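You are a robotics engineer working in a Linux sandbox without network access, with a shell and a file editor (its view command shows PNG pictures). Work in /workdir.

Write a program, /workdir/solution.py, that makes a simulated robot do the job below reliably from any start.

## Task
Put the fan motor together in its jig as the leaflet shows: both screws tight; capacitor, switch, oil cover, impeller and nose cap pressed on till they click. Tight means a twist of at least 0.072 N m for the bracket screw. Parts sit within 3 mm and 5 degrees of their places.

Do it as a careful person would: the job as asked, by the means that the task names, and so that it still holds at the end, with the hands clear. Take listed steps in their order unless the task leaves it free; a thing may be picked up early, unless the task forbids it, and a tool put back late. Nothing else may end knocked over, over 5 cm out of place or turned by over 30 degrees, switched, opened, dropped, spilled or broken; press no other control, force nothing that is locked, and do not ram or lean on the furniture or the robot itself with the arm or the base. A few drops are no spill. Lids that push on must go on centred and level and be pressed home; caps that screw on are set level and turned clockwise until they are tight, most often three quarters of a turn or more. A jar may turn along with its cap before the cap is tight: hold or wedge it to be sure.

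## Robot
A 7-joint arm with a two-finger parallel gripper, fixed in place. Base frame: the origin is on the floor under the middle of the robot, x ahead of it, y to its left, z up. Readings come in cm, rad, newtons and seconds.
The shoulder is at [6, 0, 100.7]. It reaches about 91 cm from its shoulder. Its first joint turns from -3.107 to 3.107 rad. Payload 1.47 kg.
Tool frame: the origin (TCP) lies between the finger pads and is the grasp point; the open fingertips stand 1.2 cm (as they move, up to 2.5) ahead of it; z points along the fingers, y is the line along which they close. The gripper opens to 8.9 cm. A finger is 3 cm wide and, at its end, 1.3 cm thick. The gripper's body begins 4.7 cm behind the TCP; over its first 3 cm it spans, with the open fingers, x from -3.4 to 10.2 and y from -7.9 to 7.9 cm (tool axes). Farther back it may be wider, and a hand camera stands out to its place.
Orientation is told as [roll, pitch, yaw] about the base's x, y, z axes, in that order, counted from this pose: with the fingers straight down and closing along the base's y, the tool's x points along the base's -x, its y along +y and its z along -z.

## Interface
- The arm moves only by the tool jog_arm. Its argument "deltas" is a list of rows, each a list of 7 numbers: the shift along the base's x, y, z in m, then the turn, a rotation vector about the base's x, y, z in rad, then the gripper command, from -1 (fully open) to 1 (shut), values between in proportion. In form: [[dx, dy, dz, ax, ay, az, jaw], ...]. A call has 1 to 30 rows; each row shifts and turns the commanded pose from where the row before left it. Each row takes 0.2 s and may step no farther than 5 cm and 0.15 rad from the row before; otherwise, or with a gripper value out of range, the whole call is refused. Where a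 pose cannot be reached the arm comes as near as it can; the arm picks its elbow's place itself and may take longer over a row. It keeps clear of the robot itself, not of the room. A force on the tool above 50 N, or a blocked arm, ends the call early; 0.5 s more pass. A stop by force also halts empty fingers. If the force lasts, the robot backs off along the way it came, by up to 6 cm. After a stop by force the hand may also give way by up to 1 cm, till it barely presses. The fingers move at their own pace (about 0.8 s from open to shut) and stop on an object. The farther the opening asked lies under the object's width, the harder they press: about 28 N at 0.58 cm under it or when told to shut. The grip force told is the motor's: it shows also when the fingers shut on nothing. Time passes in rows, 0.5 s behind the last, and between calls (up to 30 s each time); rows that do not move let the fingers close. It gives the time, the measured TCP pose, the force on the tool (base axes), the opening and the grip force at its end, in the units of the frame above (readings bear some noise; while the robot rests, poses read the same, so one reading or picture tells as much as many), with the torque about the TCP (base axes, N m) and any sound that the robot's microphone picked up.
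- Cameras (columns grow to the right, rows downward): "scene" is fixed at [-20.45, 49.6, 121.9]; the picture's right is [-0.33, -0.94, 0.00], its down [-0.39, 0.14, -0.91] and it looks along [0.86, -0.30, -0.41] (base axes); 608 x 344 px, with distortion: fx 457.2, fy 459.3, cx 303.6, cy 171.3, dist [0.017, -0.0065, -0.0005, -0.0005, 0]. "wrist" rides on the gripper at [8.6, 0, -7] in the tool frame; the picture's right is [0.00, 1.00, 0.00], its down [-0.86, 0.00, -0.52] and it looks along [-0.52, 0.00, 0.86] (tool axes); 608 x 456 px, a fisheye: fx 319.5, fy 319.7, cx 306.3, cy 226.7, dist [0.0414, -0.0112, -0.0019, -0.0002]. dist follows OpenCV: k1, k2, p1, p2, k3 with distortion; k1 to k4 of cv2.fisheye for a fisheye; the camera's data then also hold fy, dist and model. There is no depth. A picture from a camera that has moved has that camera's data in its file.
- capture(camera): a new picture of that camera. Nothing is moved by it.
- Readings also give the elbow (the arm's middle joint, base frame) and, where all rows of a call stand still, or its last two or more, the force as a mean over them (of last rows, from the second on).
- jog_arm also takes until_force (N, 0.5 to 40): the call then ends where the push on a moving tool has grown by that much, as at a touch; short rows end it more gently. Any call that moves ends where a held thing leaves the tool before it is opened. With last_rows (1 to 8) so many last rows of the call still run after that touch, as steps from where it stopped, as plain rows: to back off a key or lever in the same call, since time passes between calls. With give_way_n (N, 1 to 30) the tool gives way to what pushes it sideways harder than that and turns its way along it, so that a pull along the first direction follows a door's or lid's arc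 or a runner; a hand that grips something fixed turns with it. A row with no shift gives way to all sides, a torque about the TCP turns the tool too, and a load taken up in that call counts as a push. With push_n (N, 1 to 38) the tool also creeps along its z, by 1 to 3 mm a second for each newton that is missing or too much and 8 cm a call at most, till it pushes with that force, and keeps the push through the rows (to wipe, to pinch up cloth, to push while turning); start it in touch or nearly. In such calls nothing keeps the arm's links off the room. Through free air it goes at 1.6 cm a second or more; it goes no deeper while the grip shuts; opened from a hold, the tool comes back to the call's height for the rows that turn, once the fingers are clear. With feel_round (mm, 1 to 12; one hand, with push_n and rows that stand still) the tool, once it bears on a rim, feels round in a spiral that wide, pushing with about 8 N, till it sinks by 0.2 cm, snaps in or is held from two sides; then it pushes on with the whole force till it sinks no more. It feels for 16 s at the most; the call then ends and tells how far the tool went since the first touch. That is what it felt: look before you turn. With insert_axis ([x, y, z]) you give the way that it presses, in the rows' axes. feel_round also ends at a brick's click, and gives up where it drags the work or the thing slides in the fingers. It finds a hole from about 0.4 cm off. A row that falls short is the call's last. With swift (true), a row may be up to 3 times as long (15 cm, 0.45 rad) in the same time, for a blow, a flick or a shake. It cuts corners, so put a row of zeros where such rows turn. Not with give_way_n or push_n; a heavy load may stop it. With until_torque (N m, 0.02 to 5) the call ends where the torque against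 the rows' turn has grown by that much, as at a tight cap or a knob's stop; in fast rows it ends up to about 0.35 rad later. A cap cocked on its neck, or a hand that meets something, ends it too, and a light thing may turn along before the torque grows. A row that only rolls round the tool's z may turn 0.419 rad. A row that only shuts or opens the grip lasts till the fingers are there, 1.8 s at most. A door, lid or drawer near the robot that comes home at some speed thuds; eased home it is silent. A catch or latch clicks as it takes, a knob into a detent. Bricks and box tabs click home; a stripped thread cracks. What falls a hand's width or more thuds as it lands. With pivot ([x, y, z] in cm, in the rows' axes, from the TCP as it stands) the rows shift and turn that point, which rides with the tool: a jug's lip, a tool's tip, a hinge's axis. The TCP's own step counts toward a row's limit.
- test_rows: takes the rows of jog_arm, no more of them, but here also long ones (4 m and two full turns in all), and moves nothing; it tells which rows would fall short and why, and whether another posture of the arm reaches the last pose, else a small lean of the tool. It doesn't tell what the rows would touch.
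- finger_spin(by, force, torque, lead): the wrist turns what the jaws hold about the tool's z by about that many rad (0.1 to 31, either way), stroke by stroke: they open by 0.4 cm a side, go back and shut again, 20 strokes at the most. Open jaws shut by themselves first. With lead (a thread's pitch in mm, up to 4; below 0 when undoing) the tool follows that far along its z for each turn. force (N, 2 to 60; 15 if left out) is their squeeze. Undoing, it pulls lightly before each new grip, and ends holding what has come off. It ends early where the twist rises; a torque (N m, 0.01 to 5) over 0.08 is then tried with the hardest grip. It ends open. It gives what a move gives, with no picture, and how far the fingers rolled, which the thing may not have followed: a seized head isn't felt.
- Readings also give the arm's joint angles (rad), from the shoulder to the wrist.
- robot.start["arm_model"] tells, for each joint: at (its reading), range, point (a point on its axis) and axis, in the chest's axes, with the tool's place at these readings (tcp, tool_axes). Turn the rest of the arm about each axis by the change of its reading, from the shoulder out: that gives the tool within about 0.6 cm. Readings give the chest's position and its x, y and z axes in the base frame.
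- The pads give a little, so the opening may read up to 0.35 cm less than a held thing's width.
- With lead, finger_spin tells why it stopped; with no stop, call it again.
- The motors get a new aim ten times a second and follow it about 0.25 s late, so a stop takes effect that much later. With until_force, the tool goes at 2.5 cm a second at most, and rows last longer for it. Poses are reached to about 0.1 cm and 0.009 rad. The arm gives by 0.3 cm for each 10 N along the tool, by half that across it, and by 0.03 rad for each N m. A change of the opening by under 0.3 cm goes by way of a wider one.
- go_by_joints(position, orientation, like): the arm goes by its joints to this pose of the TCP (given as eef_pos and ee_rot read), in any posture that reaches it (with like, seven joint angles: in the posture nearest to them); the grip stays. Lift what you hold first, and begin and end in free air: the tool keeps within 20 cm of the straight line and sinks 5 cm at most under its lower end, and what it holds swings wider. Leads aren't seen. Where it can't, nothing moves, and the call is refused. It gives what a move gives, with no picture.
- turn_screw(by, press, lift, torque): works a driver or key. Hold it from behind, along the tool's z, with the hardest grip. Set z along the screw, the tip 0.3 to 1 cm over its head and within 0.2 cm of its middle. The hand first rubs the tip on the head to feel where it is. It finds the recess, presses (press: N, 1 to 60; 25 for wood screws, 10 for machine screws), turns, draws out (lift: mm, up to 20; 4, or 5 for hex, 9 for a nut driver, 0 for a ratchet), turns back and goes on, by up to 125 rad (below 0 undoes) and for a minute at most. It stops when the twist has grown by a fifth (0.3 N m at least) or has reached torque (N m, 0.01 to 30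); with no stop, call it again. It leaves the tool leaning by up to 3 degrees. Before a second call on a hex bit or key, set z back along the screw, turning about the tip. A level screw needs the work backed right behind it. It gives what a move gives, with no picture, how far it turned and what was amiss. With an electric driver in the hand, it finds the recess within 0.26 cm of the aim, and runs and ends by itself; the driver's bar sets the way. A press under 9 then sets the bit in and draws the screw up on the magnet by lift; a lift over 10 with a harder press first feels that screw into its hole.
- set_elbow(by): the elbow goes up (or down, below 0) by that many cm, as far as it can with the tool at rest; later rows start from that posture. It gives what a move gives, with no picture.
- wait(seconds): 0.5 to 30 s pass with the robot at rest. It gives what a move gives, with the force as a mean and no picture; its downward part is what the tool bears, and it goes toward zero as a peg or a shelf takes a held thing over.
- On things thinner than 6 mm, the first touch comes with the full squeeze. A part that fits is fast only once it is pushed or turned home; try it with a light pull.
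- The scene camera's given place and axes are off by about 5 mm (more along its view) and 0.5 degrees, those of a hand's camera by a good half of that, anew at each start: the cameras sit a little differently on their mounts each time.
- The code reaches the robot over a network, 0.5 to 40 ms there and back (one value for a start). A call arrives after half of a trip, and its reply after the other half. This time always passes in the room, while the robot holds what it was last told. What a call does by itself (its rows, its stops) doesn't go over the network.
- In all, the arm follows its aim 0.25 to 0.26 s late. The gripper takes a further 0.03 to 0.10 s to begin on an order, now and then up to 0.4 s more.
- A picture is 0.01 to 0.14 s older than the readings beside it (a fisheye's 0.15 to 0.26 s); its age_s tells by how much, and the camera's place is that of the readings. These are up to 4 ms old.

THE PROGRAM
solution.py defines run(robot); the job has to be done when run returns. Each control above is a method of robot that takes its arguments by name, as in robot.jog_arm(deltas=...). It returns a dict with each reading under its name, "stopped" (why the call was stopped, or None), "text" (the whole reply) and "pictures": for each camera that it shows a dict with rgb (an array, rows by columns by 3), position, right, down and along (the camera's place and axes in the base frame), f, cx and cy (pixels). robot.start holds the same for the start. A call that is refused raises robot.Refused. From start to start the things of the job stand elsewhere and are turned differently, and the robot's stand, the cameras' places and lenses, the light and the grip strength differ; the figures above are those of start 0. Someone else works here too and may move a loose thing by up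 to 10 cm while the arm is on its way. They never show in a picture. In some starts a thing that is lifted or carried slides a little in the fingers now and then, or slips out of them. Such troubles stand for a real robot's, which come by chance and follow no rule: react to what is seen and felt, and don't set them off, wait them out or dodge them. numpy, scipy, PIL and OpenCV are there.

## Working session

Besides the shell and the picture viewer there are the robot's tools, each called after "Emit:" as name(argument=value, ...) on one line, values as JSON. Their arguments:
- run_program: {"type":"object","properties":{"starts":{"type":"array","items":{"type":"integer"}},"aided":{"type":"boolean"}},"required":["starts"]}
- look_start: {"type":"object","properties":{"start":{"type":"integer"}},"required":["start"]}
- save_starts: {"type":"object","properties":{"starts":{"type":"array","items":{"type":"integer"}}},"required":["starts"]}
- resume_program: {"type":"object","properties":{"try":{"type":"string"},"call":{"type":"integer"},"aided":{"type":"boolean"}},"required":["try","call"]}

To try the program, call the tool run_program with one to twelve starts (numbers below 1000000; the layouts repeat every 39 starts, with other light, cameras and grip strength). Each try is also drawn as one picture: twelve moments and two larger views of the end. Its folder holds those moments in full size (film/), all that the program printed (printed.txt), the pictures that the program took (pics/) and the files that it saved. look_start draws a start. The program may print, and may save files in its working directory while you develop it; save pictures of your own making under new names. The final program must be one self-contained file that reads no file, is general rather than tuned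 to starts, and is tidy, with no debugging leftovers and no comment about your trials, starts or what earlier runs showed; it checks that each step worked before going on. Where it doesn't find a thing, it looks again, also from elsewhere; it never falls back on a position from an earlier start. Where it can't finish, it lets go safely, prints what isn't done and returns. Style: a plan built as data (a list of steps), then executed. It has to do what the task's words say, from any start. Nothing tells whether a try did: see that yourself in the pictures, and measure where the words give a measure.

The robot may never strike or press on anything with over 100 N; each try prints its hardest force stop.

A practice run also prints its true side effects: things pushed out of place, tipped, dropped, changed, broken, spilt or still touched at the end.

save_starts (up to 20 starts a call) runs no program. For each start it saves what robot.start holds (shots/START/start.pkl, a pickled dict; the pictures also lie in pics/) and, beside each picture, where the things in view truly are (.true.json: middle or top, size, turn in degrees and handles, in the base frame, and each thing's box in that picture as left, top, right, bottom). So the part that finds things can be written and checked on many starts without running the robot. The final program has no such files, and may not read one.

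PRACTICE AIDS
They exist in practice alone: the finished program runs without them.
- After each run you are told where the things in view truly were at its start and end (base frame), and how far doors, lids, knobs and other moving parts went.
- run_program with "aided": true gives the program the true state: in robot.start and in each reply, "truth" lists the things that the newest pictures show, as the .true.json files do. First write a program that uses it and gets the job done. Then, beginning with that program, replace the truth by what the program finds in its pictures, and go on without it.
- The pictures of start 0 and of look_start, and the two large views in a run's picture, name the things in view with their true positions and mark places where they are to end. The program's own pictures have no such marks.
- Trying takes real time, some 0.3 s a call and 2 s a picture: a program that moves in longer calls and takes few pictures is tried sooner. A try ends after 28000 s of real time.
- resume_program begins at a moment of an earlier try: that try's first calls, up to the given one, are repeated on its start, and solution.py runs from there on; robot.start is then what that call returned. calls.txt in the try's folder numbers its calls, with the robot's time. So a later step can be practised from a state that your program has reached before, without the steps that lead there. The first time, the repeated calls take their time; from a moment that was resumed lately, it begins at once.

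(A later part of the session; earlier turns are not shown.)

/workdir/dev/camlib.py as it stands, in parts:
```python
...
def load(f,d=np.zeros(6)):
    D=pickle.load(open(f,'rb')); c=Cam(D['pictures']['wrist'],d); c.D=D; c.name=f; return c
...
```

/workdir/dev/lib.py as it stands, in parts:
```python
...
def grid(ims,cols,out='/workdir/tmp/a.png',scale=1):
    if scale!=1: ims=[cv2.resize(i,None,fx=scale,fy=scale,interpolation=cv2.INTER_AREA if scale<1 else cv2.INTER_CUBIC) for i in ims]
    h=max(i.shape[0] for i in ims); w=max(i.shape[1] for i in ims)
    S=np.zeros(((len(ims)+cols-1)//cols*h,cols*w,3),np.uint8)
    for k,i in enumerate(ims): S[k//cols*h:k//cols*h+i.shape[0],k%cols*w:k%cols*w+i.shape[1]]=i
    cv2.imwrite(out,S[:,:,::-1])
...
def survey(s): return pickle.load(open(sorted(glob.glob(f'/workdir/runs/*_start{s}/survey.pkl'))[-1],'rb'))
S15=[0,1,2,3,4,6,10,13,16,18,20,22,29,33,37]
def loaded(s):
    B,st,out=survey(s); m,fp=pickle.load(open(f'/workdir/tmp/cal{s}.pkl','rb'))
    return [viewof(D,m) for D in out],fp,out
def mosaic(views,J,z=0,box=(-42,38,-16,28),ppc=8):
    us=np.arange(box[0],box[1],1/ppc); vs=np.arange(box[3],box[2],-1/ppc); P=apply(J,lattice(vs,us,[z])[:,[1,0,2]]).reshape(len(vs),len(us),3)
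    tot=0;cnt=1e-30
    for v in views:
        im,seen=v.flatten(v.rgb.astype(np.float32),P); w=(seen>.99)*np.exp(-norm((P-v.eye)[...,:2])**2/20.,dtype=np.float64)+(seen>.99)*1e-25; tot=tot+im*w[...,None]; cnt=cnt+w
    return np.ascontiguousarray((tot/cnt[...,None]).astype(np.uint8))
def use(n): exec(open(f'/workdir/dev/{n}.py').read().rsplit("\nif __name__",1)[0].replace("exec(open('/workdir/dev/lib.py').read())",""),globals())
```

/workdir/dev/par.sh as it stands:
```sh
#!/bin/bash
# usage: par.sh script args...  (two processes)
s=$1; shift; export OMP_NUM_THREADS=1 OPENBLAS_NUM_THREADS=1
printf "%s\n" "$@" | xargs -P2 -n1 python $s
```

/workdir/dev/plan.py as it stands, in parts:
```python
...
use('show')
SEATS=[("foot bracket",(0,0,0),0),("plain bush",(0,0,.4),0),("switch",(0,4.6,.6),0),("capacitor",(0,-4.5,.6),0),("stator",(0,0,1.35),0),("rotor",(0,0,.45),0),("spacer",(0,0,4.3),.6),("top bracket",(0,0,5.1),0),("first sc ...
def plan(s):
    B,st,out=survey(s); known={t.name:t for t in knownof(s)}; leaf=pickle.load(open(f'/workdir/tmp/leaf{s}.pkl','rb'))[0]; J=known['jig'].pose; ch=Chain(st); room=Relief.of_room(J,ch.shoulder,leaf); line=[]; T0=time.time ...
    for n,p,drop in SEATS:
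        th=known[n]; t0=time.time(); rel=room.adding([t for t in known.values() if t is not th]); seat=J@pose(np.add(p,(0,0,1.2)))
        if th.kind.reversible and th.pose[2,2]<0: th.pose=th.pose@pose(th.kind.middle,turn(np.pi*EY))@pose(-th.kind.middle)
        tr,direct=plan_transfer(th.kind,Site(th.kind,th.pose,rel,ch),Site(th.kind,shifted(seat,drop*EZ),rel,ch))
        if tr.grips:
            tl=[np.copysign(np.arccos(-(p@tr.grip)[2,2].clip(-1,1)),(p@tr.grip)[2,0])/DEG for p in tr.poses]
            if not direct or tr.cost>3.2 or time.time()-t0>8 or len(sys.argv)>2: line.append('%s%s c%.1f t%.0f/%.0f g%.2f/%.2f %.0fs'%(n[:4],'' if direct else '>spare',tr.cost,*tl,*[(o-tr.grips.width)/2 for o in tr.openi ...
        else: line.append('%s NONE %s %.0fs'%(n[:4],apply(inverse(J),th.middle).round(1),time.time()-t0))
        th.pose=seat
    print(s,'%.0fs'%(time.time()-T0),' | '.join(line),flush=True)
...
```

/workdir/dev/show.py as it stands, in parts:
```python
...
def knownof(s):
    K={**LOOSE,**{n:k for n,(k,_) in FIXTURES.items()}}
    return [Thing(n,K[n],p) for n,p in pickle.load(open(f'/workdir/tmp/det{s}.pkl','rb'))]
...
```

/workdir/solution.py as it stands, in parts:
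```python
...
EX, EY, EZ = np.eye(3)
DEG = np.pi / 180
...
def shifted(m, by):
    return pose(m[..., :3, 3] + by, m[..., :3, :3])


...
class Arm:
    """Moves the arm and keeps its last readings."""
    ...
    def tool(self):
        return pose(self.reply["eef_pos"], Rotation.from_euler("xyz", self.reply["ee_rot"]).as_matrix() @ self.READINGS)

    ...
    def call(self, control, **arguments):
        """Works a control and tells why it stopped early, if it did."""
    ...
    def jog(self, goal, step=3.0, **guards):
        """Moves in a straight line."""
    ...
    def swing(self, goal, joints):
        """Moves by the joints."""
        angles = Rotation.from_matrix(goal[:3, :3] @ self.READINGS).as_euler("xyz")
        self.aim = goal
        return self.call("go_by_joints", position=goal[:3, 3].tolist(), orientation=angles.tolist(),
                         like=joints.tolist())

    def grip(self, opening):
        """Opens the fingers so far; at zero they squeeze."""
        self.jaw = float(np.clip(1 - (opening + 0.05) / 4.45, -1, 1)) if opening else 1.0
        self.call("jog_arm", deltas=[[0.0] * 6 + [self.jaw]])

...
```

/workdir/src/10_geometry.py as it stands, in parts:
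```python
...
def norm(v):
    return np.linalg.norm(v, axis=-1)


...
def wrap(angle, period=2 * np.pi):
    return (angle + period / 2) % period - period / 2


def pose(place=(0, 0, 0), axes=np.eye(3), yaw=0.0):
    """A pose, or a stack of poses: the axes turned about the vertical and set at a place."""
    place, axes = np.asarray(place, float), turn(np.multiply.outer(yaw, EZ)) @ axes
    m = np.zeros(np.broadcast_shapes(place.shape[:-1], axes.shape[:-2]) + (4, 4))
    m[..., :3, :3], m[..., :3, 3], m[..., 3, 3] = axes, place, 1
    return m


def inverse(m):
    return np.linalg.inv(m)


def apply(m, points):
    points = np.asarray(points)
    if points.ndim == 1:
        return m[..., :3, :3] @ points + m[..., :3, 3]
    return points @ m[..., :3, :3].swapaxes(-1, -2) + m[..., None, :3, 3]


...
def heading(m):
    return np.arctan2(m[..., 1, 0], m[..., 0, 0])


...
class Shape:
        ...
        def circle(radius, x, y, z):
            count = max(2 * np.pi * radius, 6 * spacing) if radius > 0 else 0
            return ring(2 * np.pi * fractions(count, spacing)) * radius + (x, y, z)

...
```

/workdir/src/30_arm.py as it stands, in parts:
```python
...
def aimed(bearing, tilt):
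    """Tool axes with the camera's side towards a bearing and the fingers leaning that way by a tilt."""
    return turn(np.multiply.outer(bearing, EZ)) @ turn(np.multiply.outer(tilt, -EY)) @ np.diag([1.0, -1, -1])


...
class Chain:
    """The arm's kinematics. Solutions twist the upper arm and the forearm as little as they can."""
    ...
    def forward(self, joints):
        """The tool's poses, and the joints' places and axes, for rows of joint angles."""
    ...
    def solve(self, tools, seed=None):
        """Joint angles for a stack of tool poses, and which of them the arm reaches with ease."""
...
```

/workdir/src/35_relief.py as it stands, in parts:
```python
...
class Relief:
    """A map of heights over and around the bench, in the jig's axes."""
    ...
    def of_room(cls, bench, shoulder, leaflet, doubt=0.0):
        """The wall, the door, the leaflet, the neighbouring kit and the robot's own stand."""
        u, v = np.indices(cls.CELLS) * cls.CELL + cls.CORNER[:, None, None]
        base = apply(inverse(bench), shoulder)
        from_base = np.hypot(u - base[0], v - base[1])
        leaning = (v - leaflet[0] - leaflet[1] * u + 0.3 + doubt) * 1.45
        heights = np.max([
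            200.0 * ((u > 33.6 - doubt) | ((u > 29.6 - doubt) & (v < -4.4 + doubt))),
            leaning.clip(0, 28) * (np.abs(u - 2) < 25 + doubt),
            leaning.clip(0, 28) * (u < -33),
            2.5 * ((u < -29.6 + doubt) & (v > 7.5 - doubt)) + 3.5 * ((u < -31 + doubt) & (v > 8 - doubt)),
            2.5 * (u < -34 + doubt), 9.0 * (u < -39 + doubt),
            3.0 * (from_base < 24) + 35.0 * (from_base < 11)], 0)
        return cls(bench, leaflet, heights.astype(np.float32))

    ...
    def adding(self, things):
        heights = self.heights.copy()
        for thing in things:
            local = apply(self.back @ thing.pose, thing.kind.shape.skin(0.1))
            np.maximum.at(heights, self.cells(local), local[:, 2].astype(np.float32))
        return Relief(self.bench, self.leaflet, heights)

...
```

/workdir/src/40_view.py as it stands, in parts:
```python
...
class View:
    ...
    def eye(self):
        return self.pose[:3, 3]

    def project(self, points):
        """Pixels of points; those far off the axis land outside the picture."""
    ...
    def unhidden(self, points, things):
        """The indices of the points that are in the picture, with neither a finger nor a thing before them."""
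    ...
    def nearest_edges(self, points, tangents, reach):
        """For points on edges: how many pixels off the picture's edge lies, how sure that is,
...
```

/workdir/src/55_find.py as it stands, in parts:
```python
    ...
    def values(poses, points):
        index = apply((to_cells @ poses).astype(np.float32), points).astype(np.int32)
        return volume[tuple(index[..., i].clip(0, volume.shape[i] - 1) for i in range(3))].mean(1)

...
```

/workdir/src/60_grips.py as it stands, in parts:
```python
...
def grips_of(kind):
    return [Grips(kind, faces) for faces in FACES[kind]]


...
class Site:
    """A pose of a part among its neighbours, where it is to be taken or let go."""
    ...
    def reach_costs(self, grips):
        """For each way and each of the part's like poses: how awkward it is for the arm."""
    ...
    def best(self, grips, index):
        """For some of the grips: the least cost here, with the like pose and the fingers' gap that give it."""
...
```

```bash
cd /workdir; cat > tmp/t4.py <<'EOF'
exec(open('/workdir/dev/lib.py').read());use('plan')
for s in S15:
  B,st,out=survey(s); known={t.name:t for t in knownof(s)}; J=known['jig'].pose; ch=Chain(st); b=apply(inverse(J),ch.shoulder); print(s,b.round(0),end=' ')
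  if s in(3,0,22):
    print(ch.range.T)
    for t in (15,22,30,45,55,60):
        T=J@pose((0,-4.5,3.5),aimed(90*DEG,t*DEG))@pose(-2*EZ); q,ok=ch.solve(T[None]); print(t,q[0].round(2),ok,norm(ch.forward(q)[0][0,:3,3]-T[:3,3]).round(2),apply(inverse(J),ch.forward(q)[1][0,[3,5]]).round(0).tolist())
EOF
python tmp/t4.py
```

```text
0 [-16. -55.  27.] [[-3.054 -2.025 -3.054 -0.052 -3.054 -1.658 -3.054]
 [ 3.054  2.059  3.054  3.159  3.054  3.107  3.054]]
15 [ 0.44  0.33  0.04  2.27  0.23  0.31 -0.52] [ True] 0.0 [[-11.0, -41.0, 53.0], [-4.0, -18.0, 28.0]]
22 [ 0.38  0.31  0.13  2.35  0.53  0.13 -0.81] [ True] 0.01 [[-11.0, -42.0, 53.0], [-5.0, -19.0, 26.0]]
30 [-0.19  0.4   0.53  2.45 -0.44 -0.13 -0.08] [ True] 0.03 [[-4.0, -44.0, 52.0], [-1.0, -24.0, 23.0]]
45 [ 0.17  0.5   0.05  2.52 -0.63 -0.67  0.08] [ True] 0.0 [[-5.0, -39.0, 50.0], [1.0, -29.0, 17.0]]
55 [ 0.19  0.64  0.02  2.53 -0.56 -0.98 -0.03] [ True] 0.0 [[-4.0, -37.0, 47.0], [-0.0, -31.0, 13.0]]
60 [ 0.2   0.73  0.01  2.51 -0.55 -1.12 -0.07] [ True] 0.0 [[-3.0, -35.0, 45.0], [-1.0, -31.0, 10.0]]
1 [ -6. -45.  27.] 2 [  4. -55.  27.] 3 [ -1. -45.  27.] [[-3.054 -2.025 -3.054 -0.052 -3.054 -1.658 -3.054]
 [ 3.054  2.059  3.054  3.159  3.054  3.107  3.054]]
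15 [ 0.77  0.01  0.    2.73  0.03  0.13 -0.04] [ True] 0.0 [[-1.0, -39.0, 56.0], [-0.0, -19.0, 27.0]]
22 [ 0.76  0.02  0.07  2.82  0.24 -0.08 -0.2 ] [ True] 0.04 [[-1.0, -39.0, 56.0], [-2.0, -21.0, 25.0]]
30 [ 0.74  0.08  0.    2.91 -0.05 -0.37  0.02] [ True] 0.0 [[-0.0, -37.0, 55.0], [0.0, -24.0, 23.0]]
45 [ 0.75  0.37  0.    2.98 -0.03 -0.99 -0.01] [ True] 0.0 [[-0.0, -29.0, 52.0], [-0.0, -29.0, 17.0]]
55 [ 0.74  0.65  0.    2.94 -0.03 -1.41 -0.02] [ True] 0.0 [[0.0, -23.0, 47.0], [-0.0, -31.0, 13.0]]
60 [ 0.74  0.79  0.    2.9  -0.04 -1.59 -0.02] [False] 0.0 [[0.0, -20.0, 44.0], [-0.0, -31.0, 10.0]]
4 [ -6. -45.  27.] 6 [ -1. -55.  27.] 10 [-24. -44.  27.] 13 [  4. -55.  27.] 16 [-11. -50.  27.] 18 [ -6. -50.  27.] 20 [ -6. -55.  27.] 22 [ -6. -45.  27.] [[-3.054 -2.025 -3.054 -0.052 -3.054 -1.658 -3.054]
 [ 3.054  2.059  3.054  3.159  3.054  3.107  3.054]]
15 [ 0.66  0.03  0.01  2.71  0.21  0.15 -0.33] [ True] 0.0 [[-5.0, -39.0, 56.0], [-2.0, -18.0, 27.0]]
22 [-0.32  0.1   0.79  2.77 -0.62 -0.09  0.3 ] [False] 0.31 [[-2.0, -39.0, 55.0], [2.0, -21.0, 25.0]]
30 [ 0.44  0.1   0.03  2.87 -0.44 -0.37  0.14] [ True] 0.01 [[-3.0, -37.0, 55.0], [1.0, -24.0, 23.0]]
45 [ 0.46  0.37  0.01  2.95 -0.26 -0.96 -0.07] [ True] 0.0 [[-1.0, -30.0, 52.0], [-1.0, -29.0, 17.0]]
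55 [ 0.46  0.64  0.01  2.92 -0.27 -1.36 -0.13] [ True] 0.0 [[1.0, -24.0, 47.0], [-1.0, -31.0, 13.0]]
60 [ 0.46  0.77  0.    2.88 -0.28 -1.54 -0.16] [ True] 0.0 [[2.0, -22.0, 44.0], [-1.0, -31.0, 10.0]]
29 [-11. -45.  27.] 33 [-16. -50.  27.] 37 [ -6. -55.  27.] 
```

```bash
cd /workdir; sed -i 's/35.0 \* (from_base < 11)/35.0 * (from_base < 8)/' src/35_relief.py; dev/par.sh dev/plan.py 0 1 2 3 4 6 10 13 16 18 20 22 29 33 37
```

```text
0 35s swit NONE [25.   3.7  0.7] 6s | capa>spare c0.5 t-0/0 g0.60/0.60 4s
1 37s swit NONE [ 8.2 10.6  0.8] 4s | capa>spare c0.5 t8/8 g0.60/0.60 5s | roto>spare c0.9 t-15/0 g0.60/0.60 6s
3 37s swit>spare c0.5 t-0/-0 g0.60/0.60 3s | capa>spare c1.5 t-15/-15 g0.35/0.60 5s | stat c1.4 t-0/0 g0.60/0.60 8s
2 49s foot c0.8 t0/-0 g0.60/0.60 9s | swit>spare c0.6 t0/0 g0.60/0.60 6s | capa>spare c0.5 t-0/0 g0.60/0.60 5s | stat c1.4 t0/-0 g0.60/0.60 8s | firs NONE [-0.8  5.2  2.5] 5s | seco NONE [25.6 18.4  0.4] 5s
4 37s swit>spare c0.5 t-0/-0 g0.60/0.60 3s | capa>spare c0.9 t-8/-8 g0.60/0.60 3s | roto>spare c0.7 t1/-15 g0.60/0.60 6s | seco NONE [-5.  25.3  0.9] 5s
6 45s swit>spare c0.8 t8/8 g0.60/0.60 2s | capa>spare c2.4 t-22/-23 g0.35/0.60 4s | spac NONE [28.7 -4.9  0.5] 6s | firs NONE [21.  14.5  0.4] 6s | seco NONE [21.  19.4  0.6] 4s
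10 28s swit>spare c1.4 t-22/-22 g0.60/0.60 1s | seco NONE [ 7.6 -4.6  0.4] 6s
13 34s swit>spare c1.0 t-30/-30 g0.60/0.60 2s | capa>spare c0.9 t8/8 g0.60/0.60 4s | top  NONE [-26.5  22.4   0.8] 6s
16 46s swit>spare c0.7 t-20/7 g0.60/0.60 5s | capa NONE [24.7 16.1  0.7] 7s | roto>spare c0.8 t13/8 g0.60/0.60 8s
18 35s stat c1.4 t0/0 g0.60/0.60 9s
20 51s foot c0.8 t0/0 g0.60/0.60 10s | swit>spare c0.6 t-8/-8 g0.60/0.60 3s | capa NONE [22.9 -7.8  0.7] 9s | stat c1.4 t-0/0 g0.60/0.60 9s | top  NONE [-21.2  17.6   0.8] 6s | oil  NONE [28.2 -6.7  0.6] 2s
22 40s capa>spare c0.5 t0/-0 g0.60/0.60 5s | stat c1.4 t0/0 g0.60/0.60 8s | top  NONE [-17.9  21.6   0.8] 7s
29 40s swit>spare c1.0 t-15/-15 g0.60/0.60 3s | capa>spare c1.7 t3/-8 g0.20/0.60 5s | stat c1.4 t-5/0 g0.60/0.60 10s
33 48s swit>spare c0.6 t15/15 g0.60/0.60 3s | capa NONE [25.6 -9.9  0.7] 12s | stat c1.4 t0/0 g0.60/0.60 9s
37 36s foot c0.8 t0/-0 g0.60/0.60 9s | swit>spare c0.6 t8/7 g0.60/0.60 3s | stat c1.4 t0/0 g0.60/0.60 9s
```

```bash
cd /workdir; cat > tmp/t4.py <<'EOF'
exec(open('/workdir/dev/lib.py').read());use('plan')
ims=[]
for s,n in ((0,'switch'),(1,'switch'),(2,'first screw'),(6,'spacer'),(6,'first screw'),(10,'second screw'),(13,'top bracket'),(16,'capacitor'),(20,'capacitor'),(20,'oil cover'),(22,'top bracket'),(33,'capacitor')):
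    B,st,out=survey(s); known={t.name:t for t in knownof(s)}; leaf=pickle.load(open(f'/workdir/tmp/leaf{s}.pkl','rb'))[0]; J=known['jig'].pose; ch=Chain(st); room=Relief.of_room(J,ch.shoulder,leaf)
    views,fp,_=loaded(s); th=known[n]; u,v,_=apply(inverse(J),th.middle); m=mosaic(views,J,.7,(u-10,u+10,v-10,v+10),12); cv2.putText(m,f'{s} {n}',(3,14),0,.5,(255,0,0),1); ims.append(m)
    for nn,p,_ in SEATS:
        if nn==n: break
        known[nn].pose=J@pose(np.add(p,(0,0,1.2)))
    rel=room.adding([t for t in known.values() if t is not th]); site=Site(th.kind,th.pose,rel,ch); print(s,n,'r=%.0f'%norm((th.middle-ch.shoulder)[:2]),end=' ')
    for g in grips_of(th.kind):
        c=site.best(g,np.arange(len(g.cost)))[0]+g.cost; r=site.reach_costs(g).min(1)
        print('[',' '.join('%d:%s'%(wrap(w*7.5,360),'%.1f'%c[g.way==w].min(initial=np.inf) if np.isfinite(c[g.way==w].min(initial=np.inf)) else 'x') for w in range(48) if np.isfinite(r[w])),']',end='')
    print()
grid(ims,4)
EOF
python tmp/t4.py
```

```text
0 switch r=71 [ 37:x 45:x 52:x 60:x 67:x 75:x 82:x 90:x -90:x -82:x -75:x -67:x -60:x -52:x -45:x -37:x ][  ]
1 switch r=57 [ 45:x 52:x 60:x 67:x 75:x 82:x 90:x 97:x 105:x 112:x 120:x -120:x -112:x -105:x -97:x -90:x -82:x -75:x -67:x -60:x -52:x -45:x -37:x -30:x ][  ]
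2 first screw r=60 [ 0:x 7:x 15:x 22:x 30:x 37:x 45:x 52:x 60:x 67:x -67:x -60:x -52:x -45:x -37:x -30:x -22:x -15:x -7:x ]
6 spacer r=58 [ 7:x 15:x 22:x 30:x 37:x 45:x 52:x 60:x 67:x -67:x -60:x -52:x -45:x -37:x -30:x -22:x -15:x -7:x ]
6 first screw r=73 [ 82:x 90:2.4 97:2.4 105:2.3 112:2.4 120:2.4 127:x 135:x -127:x -120:2.5 -112:2.4 -105:2.4 -97:2.4 -90:x ]
10 second screw r=51 [ 15:x 22:x 30:x 37:x 45:x 52:x 60:x 67:x 75:x 82:x 90:x 97:x 105:x 112:x 120:x 127:x -135:x -127:x -120:x -112:x -105:x -97:x -90:x -82:x -75:x -67:x -60:x -52:x -45:x -37:x -30:x -22:x -15:x ]
13 top bracket r=83 [ 30:x 37:x 45:x 52:x 60:x -45:x -37:x ]
16 capacitor r=75 [ 105:x 112:x 120:x 127:x 135:x -135:x -127:x -120:x -112:x -105:x ][  ]
20 capacitor r=55 [ 52:x 60:x 67:x 75:x 82:x 90:x 97:x 105:x 112:x 150:x -112:x -105:x -97:x -90:x -82:x -75:x ][  ]
20 oil cover r=59 [ 7:x 15:x 22:x 30:x 37:x 45:x 52:x 60:x 67:x -67:x -60:x -52:x -45:x -37:x -30:x -22:x -15:x -7:x ]
22 top bracket r=68 [ 0:x 7:x 15:x 22:x 30:x 37:x 45:x 52:x 60:x 67:x -67:x -60:x -52:x -45:x -37:x -30:x -22:x -15:x -7:x ]
33 capacitor r=57 [ 60:x 67:x 75:x 82:x 90:x 97:x 105:x 112:x 120:x -120:x -112:x -105:x -97:x -90:x -82:x -75:x -67:x -60:x ][  ]
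```

View /workdir/tmp/a.png

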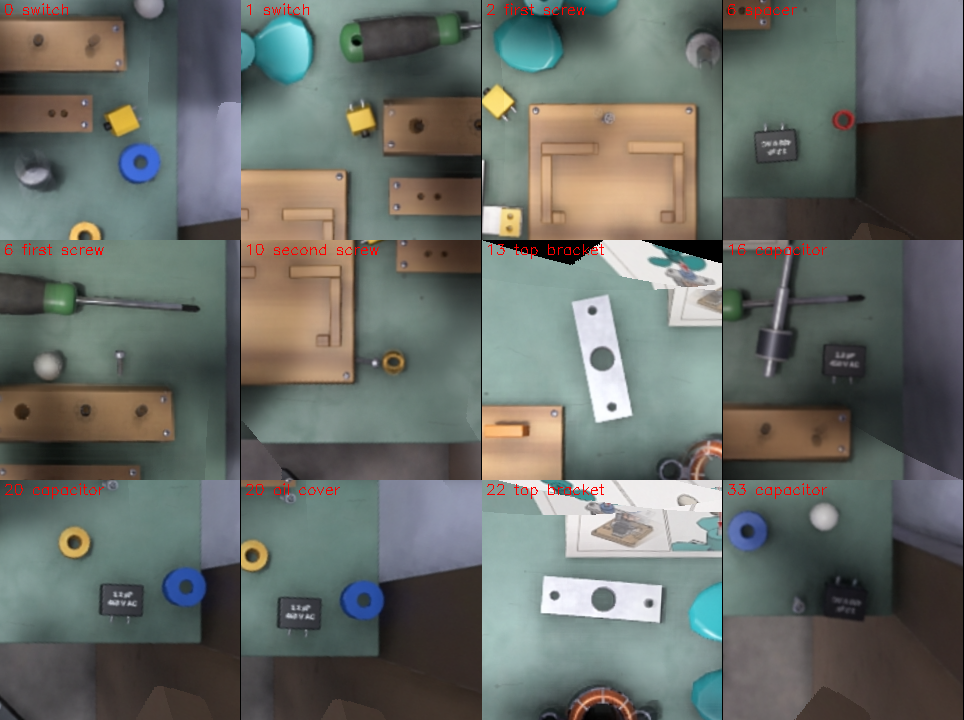

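```bash
cd /workdir; cat > tmp/t5.py <<'EOF'
exec(open('/workdir/dev/lib.py').read());use('show')
ims=[]
def line(im,v,J,a,b,c=(255,0,255)):
    for p in v.project(apply(J,np.linspace(a,b,25))): cv2.circle(im,tuple(p.round().astype(int).tolist()),1,c,-1)
for s,k in ((6,3),(20,3),(33,3),(13,7)):
    views,fp,out=loaded(s); J=fp[0]; v=views[k]; im=(255*(v.rgb/255.)**.7).astype(np.uint8).copy()
    line(im,v,J,(29.9,-4.9,-10),(29.9,-4.9,20)); line(im,v,J,(29.9,-13,-10),(29.9,-13,20),(0,255,255)); line(im,v,J,(34.4,-4.9,-10),(34.4,-4.9,20),(255,255,0))
    line(im,v,J,(-29.8,8,0),(-29.8,18.5,0))
    ims.append(im)
grid(ims,2)
import collections
for s in (0,6,13,20,33):
    B,st,out=survey(s); J=loaded(s)[1][0]; seen={t['name']:t for D in [st]+out for t in D.get('truth',[])}
    print(s,[(n,apply(inverse(J),t['centre']).round(1).tolist(),t['size'],round(wrap(t['yaw']-heading(J)/DEG,360))) for n,t in seen.items() if apply(inverse(J),t['centre'])[0]>-48 and (abs(apply(inverse(J),t['centre'])[0])>30 or 'leaf' in n or 'instr' in n or 'door' in n or max(t['size'])>22)])
EOF
python tmp/t5.py
```

```text
0 [('yellow link bar', [-38.5, 1.0, 0.8], [8.5, 1.6, 1.7], 0), ('blue link bar', [-40.5, -5.9, 0.8], [4.0, 1.6, 1.7], 0), ('protection card', [-33.7, 11.0, 2.3], [6.0, 0.7, 4.0], 0), ('leaflet', [0.1, 34.9, 13.3], [42.0, 19.3, 26.5], 0), ('blade fuse', [-33.7, 16.5, 2.1], [2.9, 0.9, 3.1], 0)]
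6 [('protection card', [-33.7, 11.1, 2.3], [6.0, 0.7, 4.0], 0), ('yellow link bar', [-38.5, 1.1, 0.8], [8.5, 1.6, 1.7], 0), ('blue link bar', [-40.5, -5.9, 0.8], [4.0, 1.6, 1.7], 0), ('leaflet', [0.0, 34.8, 13.3], [42.0, 19.3, 26.5], 2), ('blade fuse', [-33.7, 16.6, 2.1], [2.9, 0.9, 3.1], 0)]
13 [('blue link bar', [-40.4, -5.9, 0.8], [4.0, 1.6, 1.7], 0), ('yellow link bar', [-38.4, 1.0, 0.8], [8.5, 1.6, 1.7], 0), ('protection card', [-33.6, 11.1, 2.3], [6.0, 0.7, 4.0], 0), ('leaflet', [0.1, 34.9, 13.3], [42.0, 19.3, 26.5], 0), ('blade fuse', [-33.6, 16.6, 2.1], [2.9, 0.9, 3.1], 0)]
20 [('blue link bar', [-40.4, -6.1, 0.8], [4.0, 1.6, 1.7], 0), ('yellow link bar', [-38.4, 0.9, 0.8], [8.5, 1.6, 1.7], 0), ('protection card', [-33.6, 11.0, 2.3], [6.0, 0.7, 4.0], 0), ('leaflet', [-1.4, 34.6, 13.3], [42.0, 19.3, 26.5], 1), ('blade fuse', [-33.6, 16.4, 2.1], [2.9, 0.9, 3.1], 0), ('lithium cell', [-41.4, 10.7, 3.6], [1.8, 1.8, 6.5], 0)]
33 [('blue link bar', [-40.4, -6.0, 0.8], [4.0, 1.6, 1.7], 0), ('yellow link bar', [-38.5, 1.0, 0.8], [8.5, 1.6, 1.7], 0), ('lithium cell', [-41.4, 10.8, 3.6], [1.8, 1.8, 6.5], 0), ('protection card', [-33.6, 11.1, 2.3], [6.0, 0.7, 4.0], 0), ('leaflet', [-2.1, 35.1, 13.3], [42.0, 19.3, 26.5], -2), ('blade fuse', [-33.6, 16.5, 2.1], [2.9, 0.9, 3.1], 0)]
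```

View /workdir/tmp/a.png

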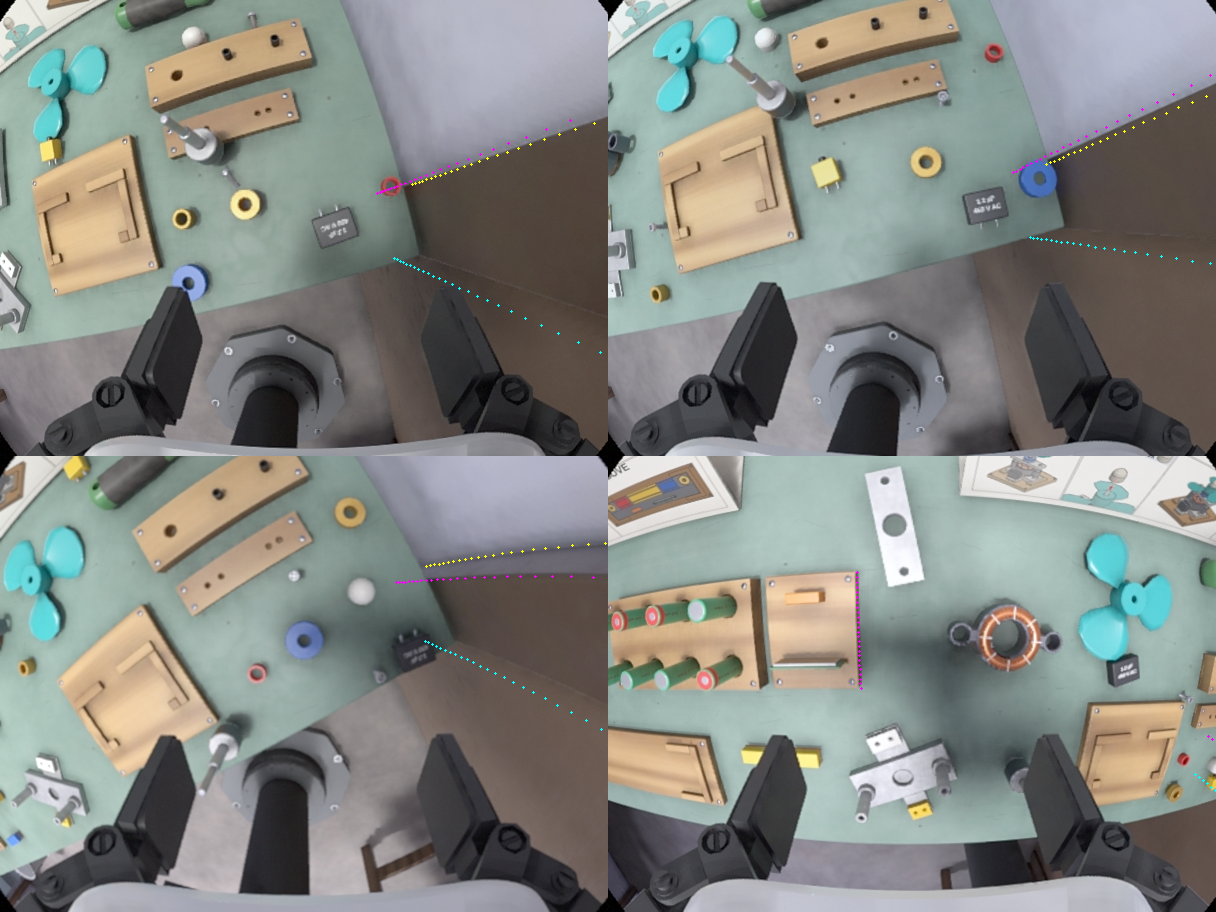

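```bash
cd /workdir; cat > tmp/t5.py <<'EOF'
exec(open('/workdir/dev/lib.py').read())
def lsq(sel,u0,v0,reach,zs):
    for r in reach:
        A=[];b=[];W=[]
        for J,v in sel:
            P=apply(J,np.c_[0*zs+u0,0*zs+v0,zs]); k=v.unhidden(P,[]) 
            if len(k)<4: continue
            o,w,sl=v.nearest_edges(P[k],np.tile(EZ,(len(k),1)),r); w=np.ones(len(k))*(np.abs(o)<2*r)/(1+(o/r*2)**2)*(w+.05); A.append((sl@J[:3,:2])*w[:,None]**.5); b.append(o*w**.5)
        A=np.concatenate(A);b=np.concatenate(b); d=np.linalg.solve(A.T@A+np.eye(2)*20,A.T@b); u0+=d[0];v0+=d[1]
    return round(u0,2),round(v0,2),np.sqrt(np.diag(np.linalg.inv(A.T@A+np.eye(2)))).round(2),(b**2).mean().round(2)**.5
al=[]
for s in S15:
    views,fp,out=loaded(s); J=fp[0]; sel=[(J,v) for v in views]; al+=sel
    for v in views: v.tones=v.tones*3
    print(s,lsq([(J,v) for J,v in sel if apply(inverse(J),v.eye)[1]<-3],29.9,-4.9,(6,4,3,2,2),np.arange(1,16,.5)),lsq([(J,v) for J,v in sel if apply(inverse(J),v.eye)[1]>0],34.4,-4.9,(8,6,4,3,2,2),np.arange(1,16,.5)),lsq(sel,29.9,-13,(8,6,4,3,2,2),np.arange(1,16,.5)))
EOF
python tmp/t5.py
```

```text
0 (np.float64(29.95), np.float64(-5.17), array([0.99, 0.15]), np.float64(0.1)) (np.float64(34.6), np.float64(-4.88), array([0.11, 0.04]), np.float64(0.47958315233127197)) (np.float64(29.84), np.float64(-12.73), array([0.26, 0.14]), np.float64(0.3872983346207417))
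1 (np.float64(29.9), np.float64(-5.07), array([1.  , 0.03]), np.float64(0.1414213562373095)) (np.float64(34.77), np.float64(-5.02), array([0.04, 0.03]), np.float64(0.22360679774997896)) (np.float64(29.5), np.float64(-12.26), array([0.03, 0.03]), np.float64(0.47958315233127197))
2 (np.float64(29.93), np.float64(-5.14), array([1.  , 0.09]), np.float64(0.1)) (np.float64(34.68), np.float64(-4.94), array([0.25, 0.06]), np.float64(0.3)) (np.float64(29.47), np.float64(-12.55), array([0.2 , 0.12]), np.float64(0.4472135954999579))
3 (np.float64(29.95), np.float64(-5.2), array([0.99, 0.15]), np.float64(0.1414213562373095)) (np.float64(34.58), np.float64(-4.87), array([0.13, 0.04]), np.float64(0.4242640687119285)) (np.float64(30.2), np.float64(-13.0), array([0.29, 0.16]), np.float64(0.43588989435406733))
4 (np.float64(29.92), np.float64(-5.1), array([1.  , 0.07]), np.float64(0.1)) (np.float64(34.6), np.float64(-4.87), array([0.09, 0.04]), np.float64(0.41231056256176607)) (np.float64(29.72), np.float64(-12.91), array([0.04, 0.04]), np.float64(0.4472135954999579))
6 (np.float64(29.92), np.float64(-5.15), array([1.  , 0.08]), np.float64(0.1414213562373095)) (np.float64(34.69), np.float64(-4.97), array([0.1 , 0.04]), np.float64(0.36055512754639896)) (np.float64(30.02), np.float64(-12.85), array([0.13, 0.08]), np.float64(0.4))
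10 (np.float64(30.43), np.float64(-5.13), array([0.32, 0.07]), np.float64(0.17320508075688773)) (np.float64(34.67), np.float64(-4.93), array([0.05, 0.03]), np.float64(0.4)) (np.float64(29.9), np.float64(-12.81), array([0.1 , 0.08]), np.float64(0.41231056256176607))
13 (np.float64(29.97), np.float64(-5.25), array([0.98, 0.2 ]), np.float64(0.1414213562373095)) (np.float64(34.65), np.float64(-4.95), array([0.17, 0.11]), np.float64(0.2449489742783178)) (np.float64(31.29), np.float64(-13.32), array([0.07, 0.04]), np.float64(0.5744562646538028))
16 (np.float64(29.91), np.float64(-5.1), array([1.  , 0.07]), np.float64(0.1)) (np.float64(34.38), np.float64(-4.89), array([0.12, 0.05]), np.float64(0.4898979485566356)) (np.float64(29.9), np.float64(-12.78), array([0.06, 0.04]), np.float64(0.47958315233127197))
18 (np.float64(29.94), np.float64(-5.19), array([0.99, 0.13]), np.float64(0.17320508075688773)) (np.float64(34.65), np.float64(-4.96), array([0.11, 0.05]), np.float64(0.282842712474619)) (np.float64(29.81), np.float64(-12.78), array([0.34, 0.17]), np.float64(0.458257569495584))
20 (np.float64(29.96), np.float64(-5.22), array([0.98, 0.18]), np.float64(0.2)) (np.float64(34.62), np.float64(-4.9), array([0.82, 0.57]), np.float64(0.0)) (np.float64(29.51), np.float64(-12.52), array([0.54, 0.22]), np.float64(0.5830951894845301))Traceback (most recent call last):
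  File "/workdir/tmp/t5.py", line 15, in <module>
    print(s,lsq([(J,v) for J,v in sel if apply(inverse(J),v.eye)[1]<-3],29.9,-4.9,(6,4,3,2,2),np.arange(1,16,.5)),lsq([(J,v) for J,v in sel if apply(inverse(J),v.eye)[1]>0],34.4,-4.9,(8,6,4,3,2,2),np.arange(1,16,.5)),lsq(sel,29.9,-13,(8,6,4,3,2,2),np.arange(1,16,.5)))
            ~~~^^^^^^^^^^^^^^^^^^^^^^^^^^^^^^^^^^^^^^^^^^^^^^^^^^^^^^^^^^^^^^^^^^^^^^^^^^^^^^^^^^^^^^^^^^^^^^^^^^
  File "/workdir/tmp/t5.py", line 9, in lsq
    A=np.concatenate(A);b=np.concatenate(b); d=np.linalg.solve(A.T@A+np.eye(2)*20,A.T@b); u0+=d[0];v0+=d[1]
ValueError: need at least one array to concatenate
```

```bash
cd /workdir; cat > tmp/probe.py <<'EOF'

import pickle
def run(robot):
    arm=Arm(robot); J=pickle.load(open('/workdir/tmp/cal3.pkl','rb'))[1][0]; y=heading(J)
    def go(T):
        q,ok=arm.chain.solve(T[None]); arm.swing(T,q[0])
    go(J@pose((5,-9,20),aimed(90*DEG,0.)))
    for name,b,t,w,u in (('y closed',90,0,.5,18),('y w3',90,0,3,18),('y open',90,0,8.85,18),('-x vertical',180,0,.5,21),('-x tilt -15',180,-15,.5,24),('-x tilt -25',180,-25,.5,25),('tip tilt -45',180,-45,.5,24)):
        arm.grip(w); T=J@pose((u,-9,16),aimed(b*DEG,t*DEG))
        go(shifted(T,-5*J[:3,0])); arm.jog(T)
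        s=arm.jog(shifted(T,9*J[:3,0]),step=.15,until_force=4); arm.call('wait',seconds=.5); f=np.array(arm.reply['mean force']); p=apply(inverse(J),arm.tool[:3,3])
        print(name,bool(s),p.round(2),'F',(f@J[:3,:3]).round(1),'T',(np.array(arm.reply['ft_torque'])@J[:3,:3]).round(2))
        arm.jog(shifted(T,-6*J[:3,0]))
EOF
cat src/10* src/20* src/30* tmp/probe.py > solution.py
```

```text
(no output)
```

Emit:
run_program(starts=[3], aided=true)

```text
start 3: the program ran to its end; ended at 94 s after 47 calls; force stops 0; side effects: none; picture: runs/030_start3/film.png
truly, at the start (base frame, cm): motor foot bracket middle [17.2, 47.7, 76.8], turned 44.0 degrees; plain bush middle [29.6, 41.0, 74.8], turned -93.0 degrees; wound stator middle [32.5, 52.1, 75.8], turned -18.0 degrees; rotor middle [47.1, 28.0, 79.3], turned 175.0 degrees; shaft spacer middle [46.1, 13.2, 74.5], turned 61.0 degrees; motor top bracket middle [38.8, 58.9, 74.6], turned 121.0 degrees; flanged bush middle [55.9, 13.9, 74.8], turned 103.0 degrees; run capacitor middle [51.7, 33.0, 74.7], turned 50.0 degrees; bracket screw middle [45.1, 51.7, 75.0], turned 1.0 degrees; speed switch middle [48.4, 18.5, 74.7], turned 45.0 degrees; oil cover middle [66.8, 21.5, 74.6], turned -51.0 degrees; fan impeller middle [48.7, 44.0, 75.1], turned -45.0 degrees; nose cap middle [41.8, 15.9, 75.0], turned 18.0 degrees; green cross screwdriver middle [64.5, 31.6, 75.5], turned -45.0 degrees; leaflet middle [63.8, 53.8, 87.3], turned -46.0 degrees
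truly, at the end (base frame, cm): motor foot bracket middle [17.2, 47.7, 76.8], turned 44.0 degrees; plain bush middle [29.6, 41.0, 74.8], turned -93.0 degrees; wound stator middle [32.5, 52.1, 75.8], turned -18.0 degrees; rotor middle [47.1, 28.0, 79.3], turned 175.0 degrees; shaft spacer middle [46.1, 13.2, 74.5], turned 61.0 degrees; motor top bracket middle [38.8, 58.9, 74.6], turned 121.0 degrees; flanged bush middle [55.9, 13.9, 74.8], turned 103.0 degrees; run capacitor middle [51.7, 33.0, 74.7], turned 50.0 degrees; bracket screw middle [45.1, 51.7, 75.0], turned 1.0 degrees; bracket screw middle [62.1, 14.0, 75.0], turned 152.0 degrees; speed switch middle [48.4, 18.5, 74.7], turned 45.0 degrees; oil cover middle [66.8, 21.5, 74.6], turned -51.0 degrees; fan impeller middle [48.7, 44.0, 75.1], turned -45.0 degrees; nose cap middle [41.8, 15.9, 75.0], turned 18.0 degrees; green cross screwdriver middle [64.5, 31.6, 75.5], turned -45.0 degrees
y closed True [24.27 -8.94 15.97] F [-1.3 -0.3  0.1] T [ 0.05 -0.12 -0.01]
y w3 True [24.28 -8.98 16.04] F [ 0.2 -0.1 -0.1] T [-0.01  0.   -0.02]
y open True [22.64 -9.04 16.02] F [-1.3 -0.4  0.4] T [ 0.02 -0.11 -0.05]
-x vertical True [24.53 -8.67 15.93] F [ 0.  -0.2 -0.1] T [ 0.02  0.02 -0.01]
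-x tilt -15 True [27.4  -9.06 15.98] F [-0.7 -0.2 -0.1] T [ 0.04 -0.09 -0.01]
-x tilt -25 True [28.16 -9.01 15.97] F [-0.4 -0.  -0.1] T [-0.04  0.02  0.02]
tip tilt -45 True [27.73 -9.02 15.97] F [-0.4  0.  -0.1] T [ 0.01 -0.02  0.01]
```

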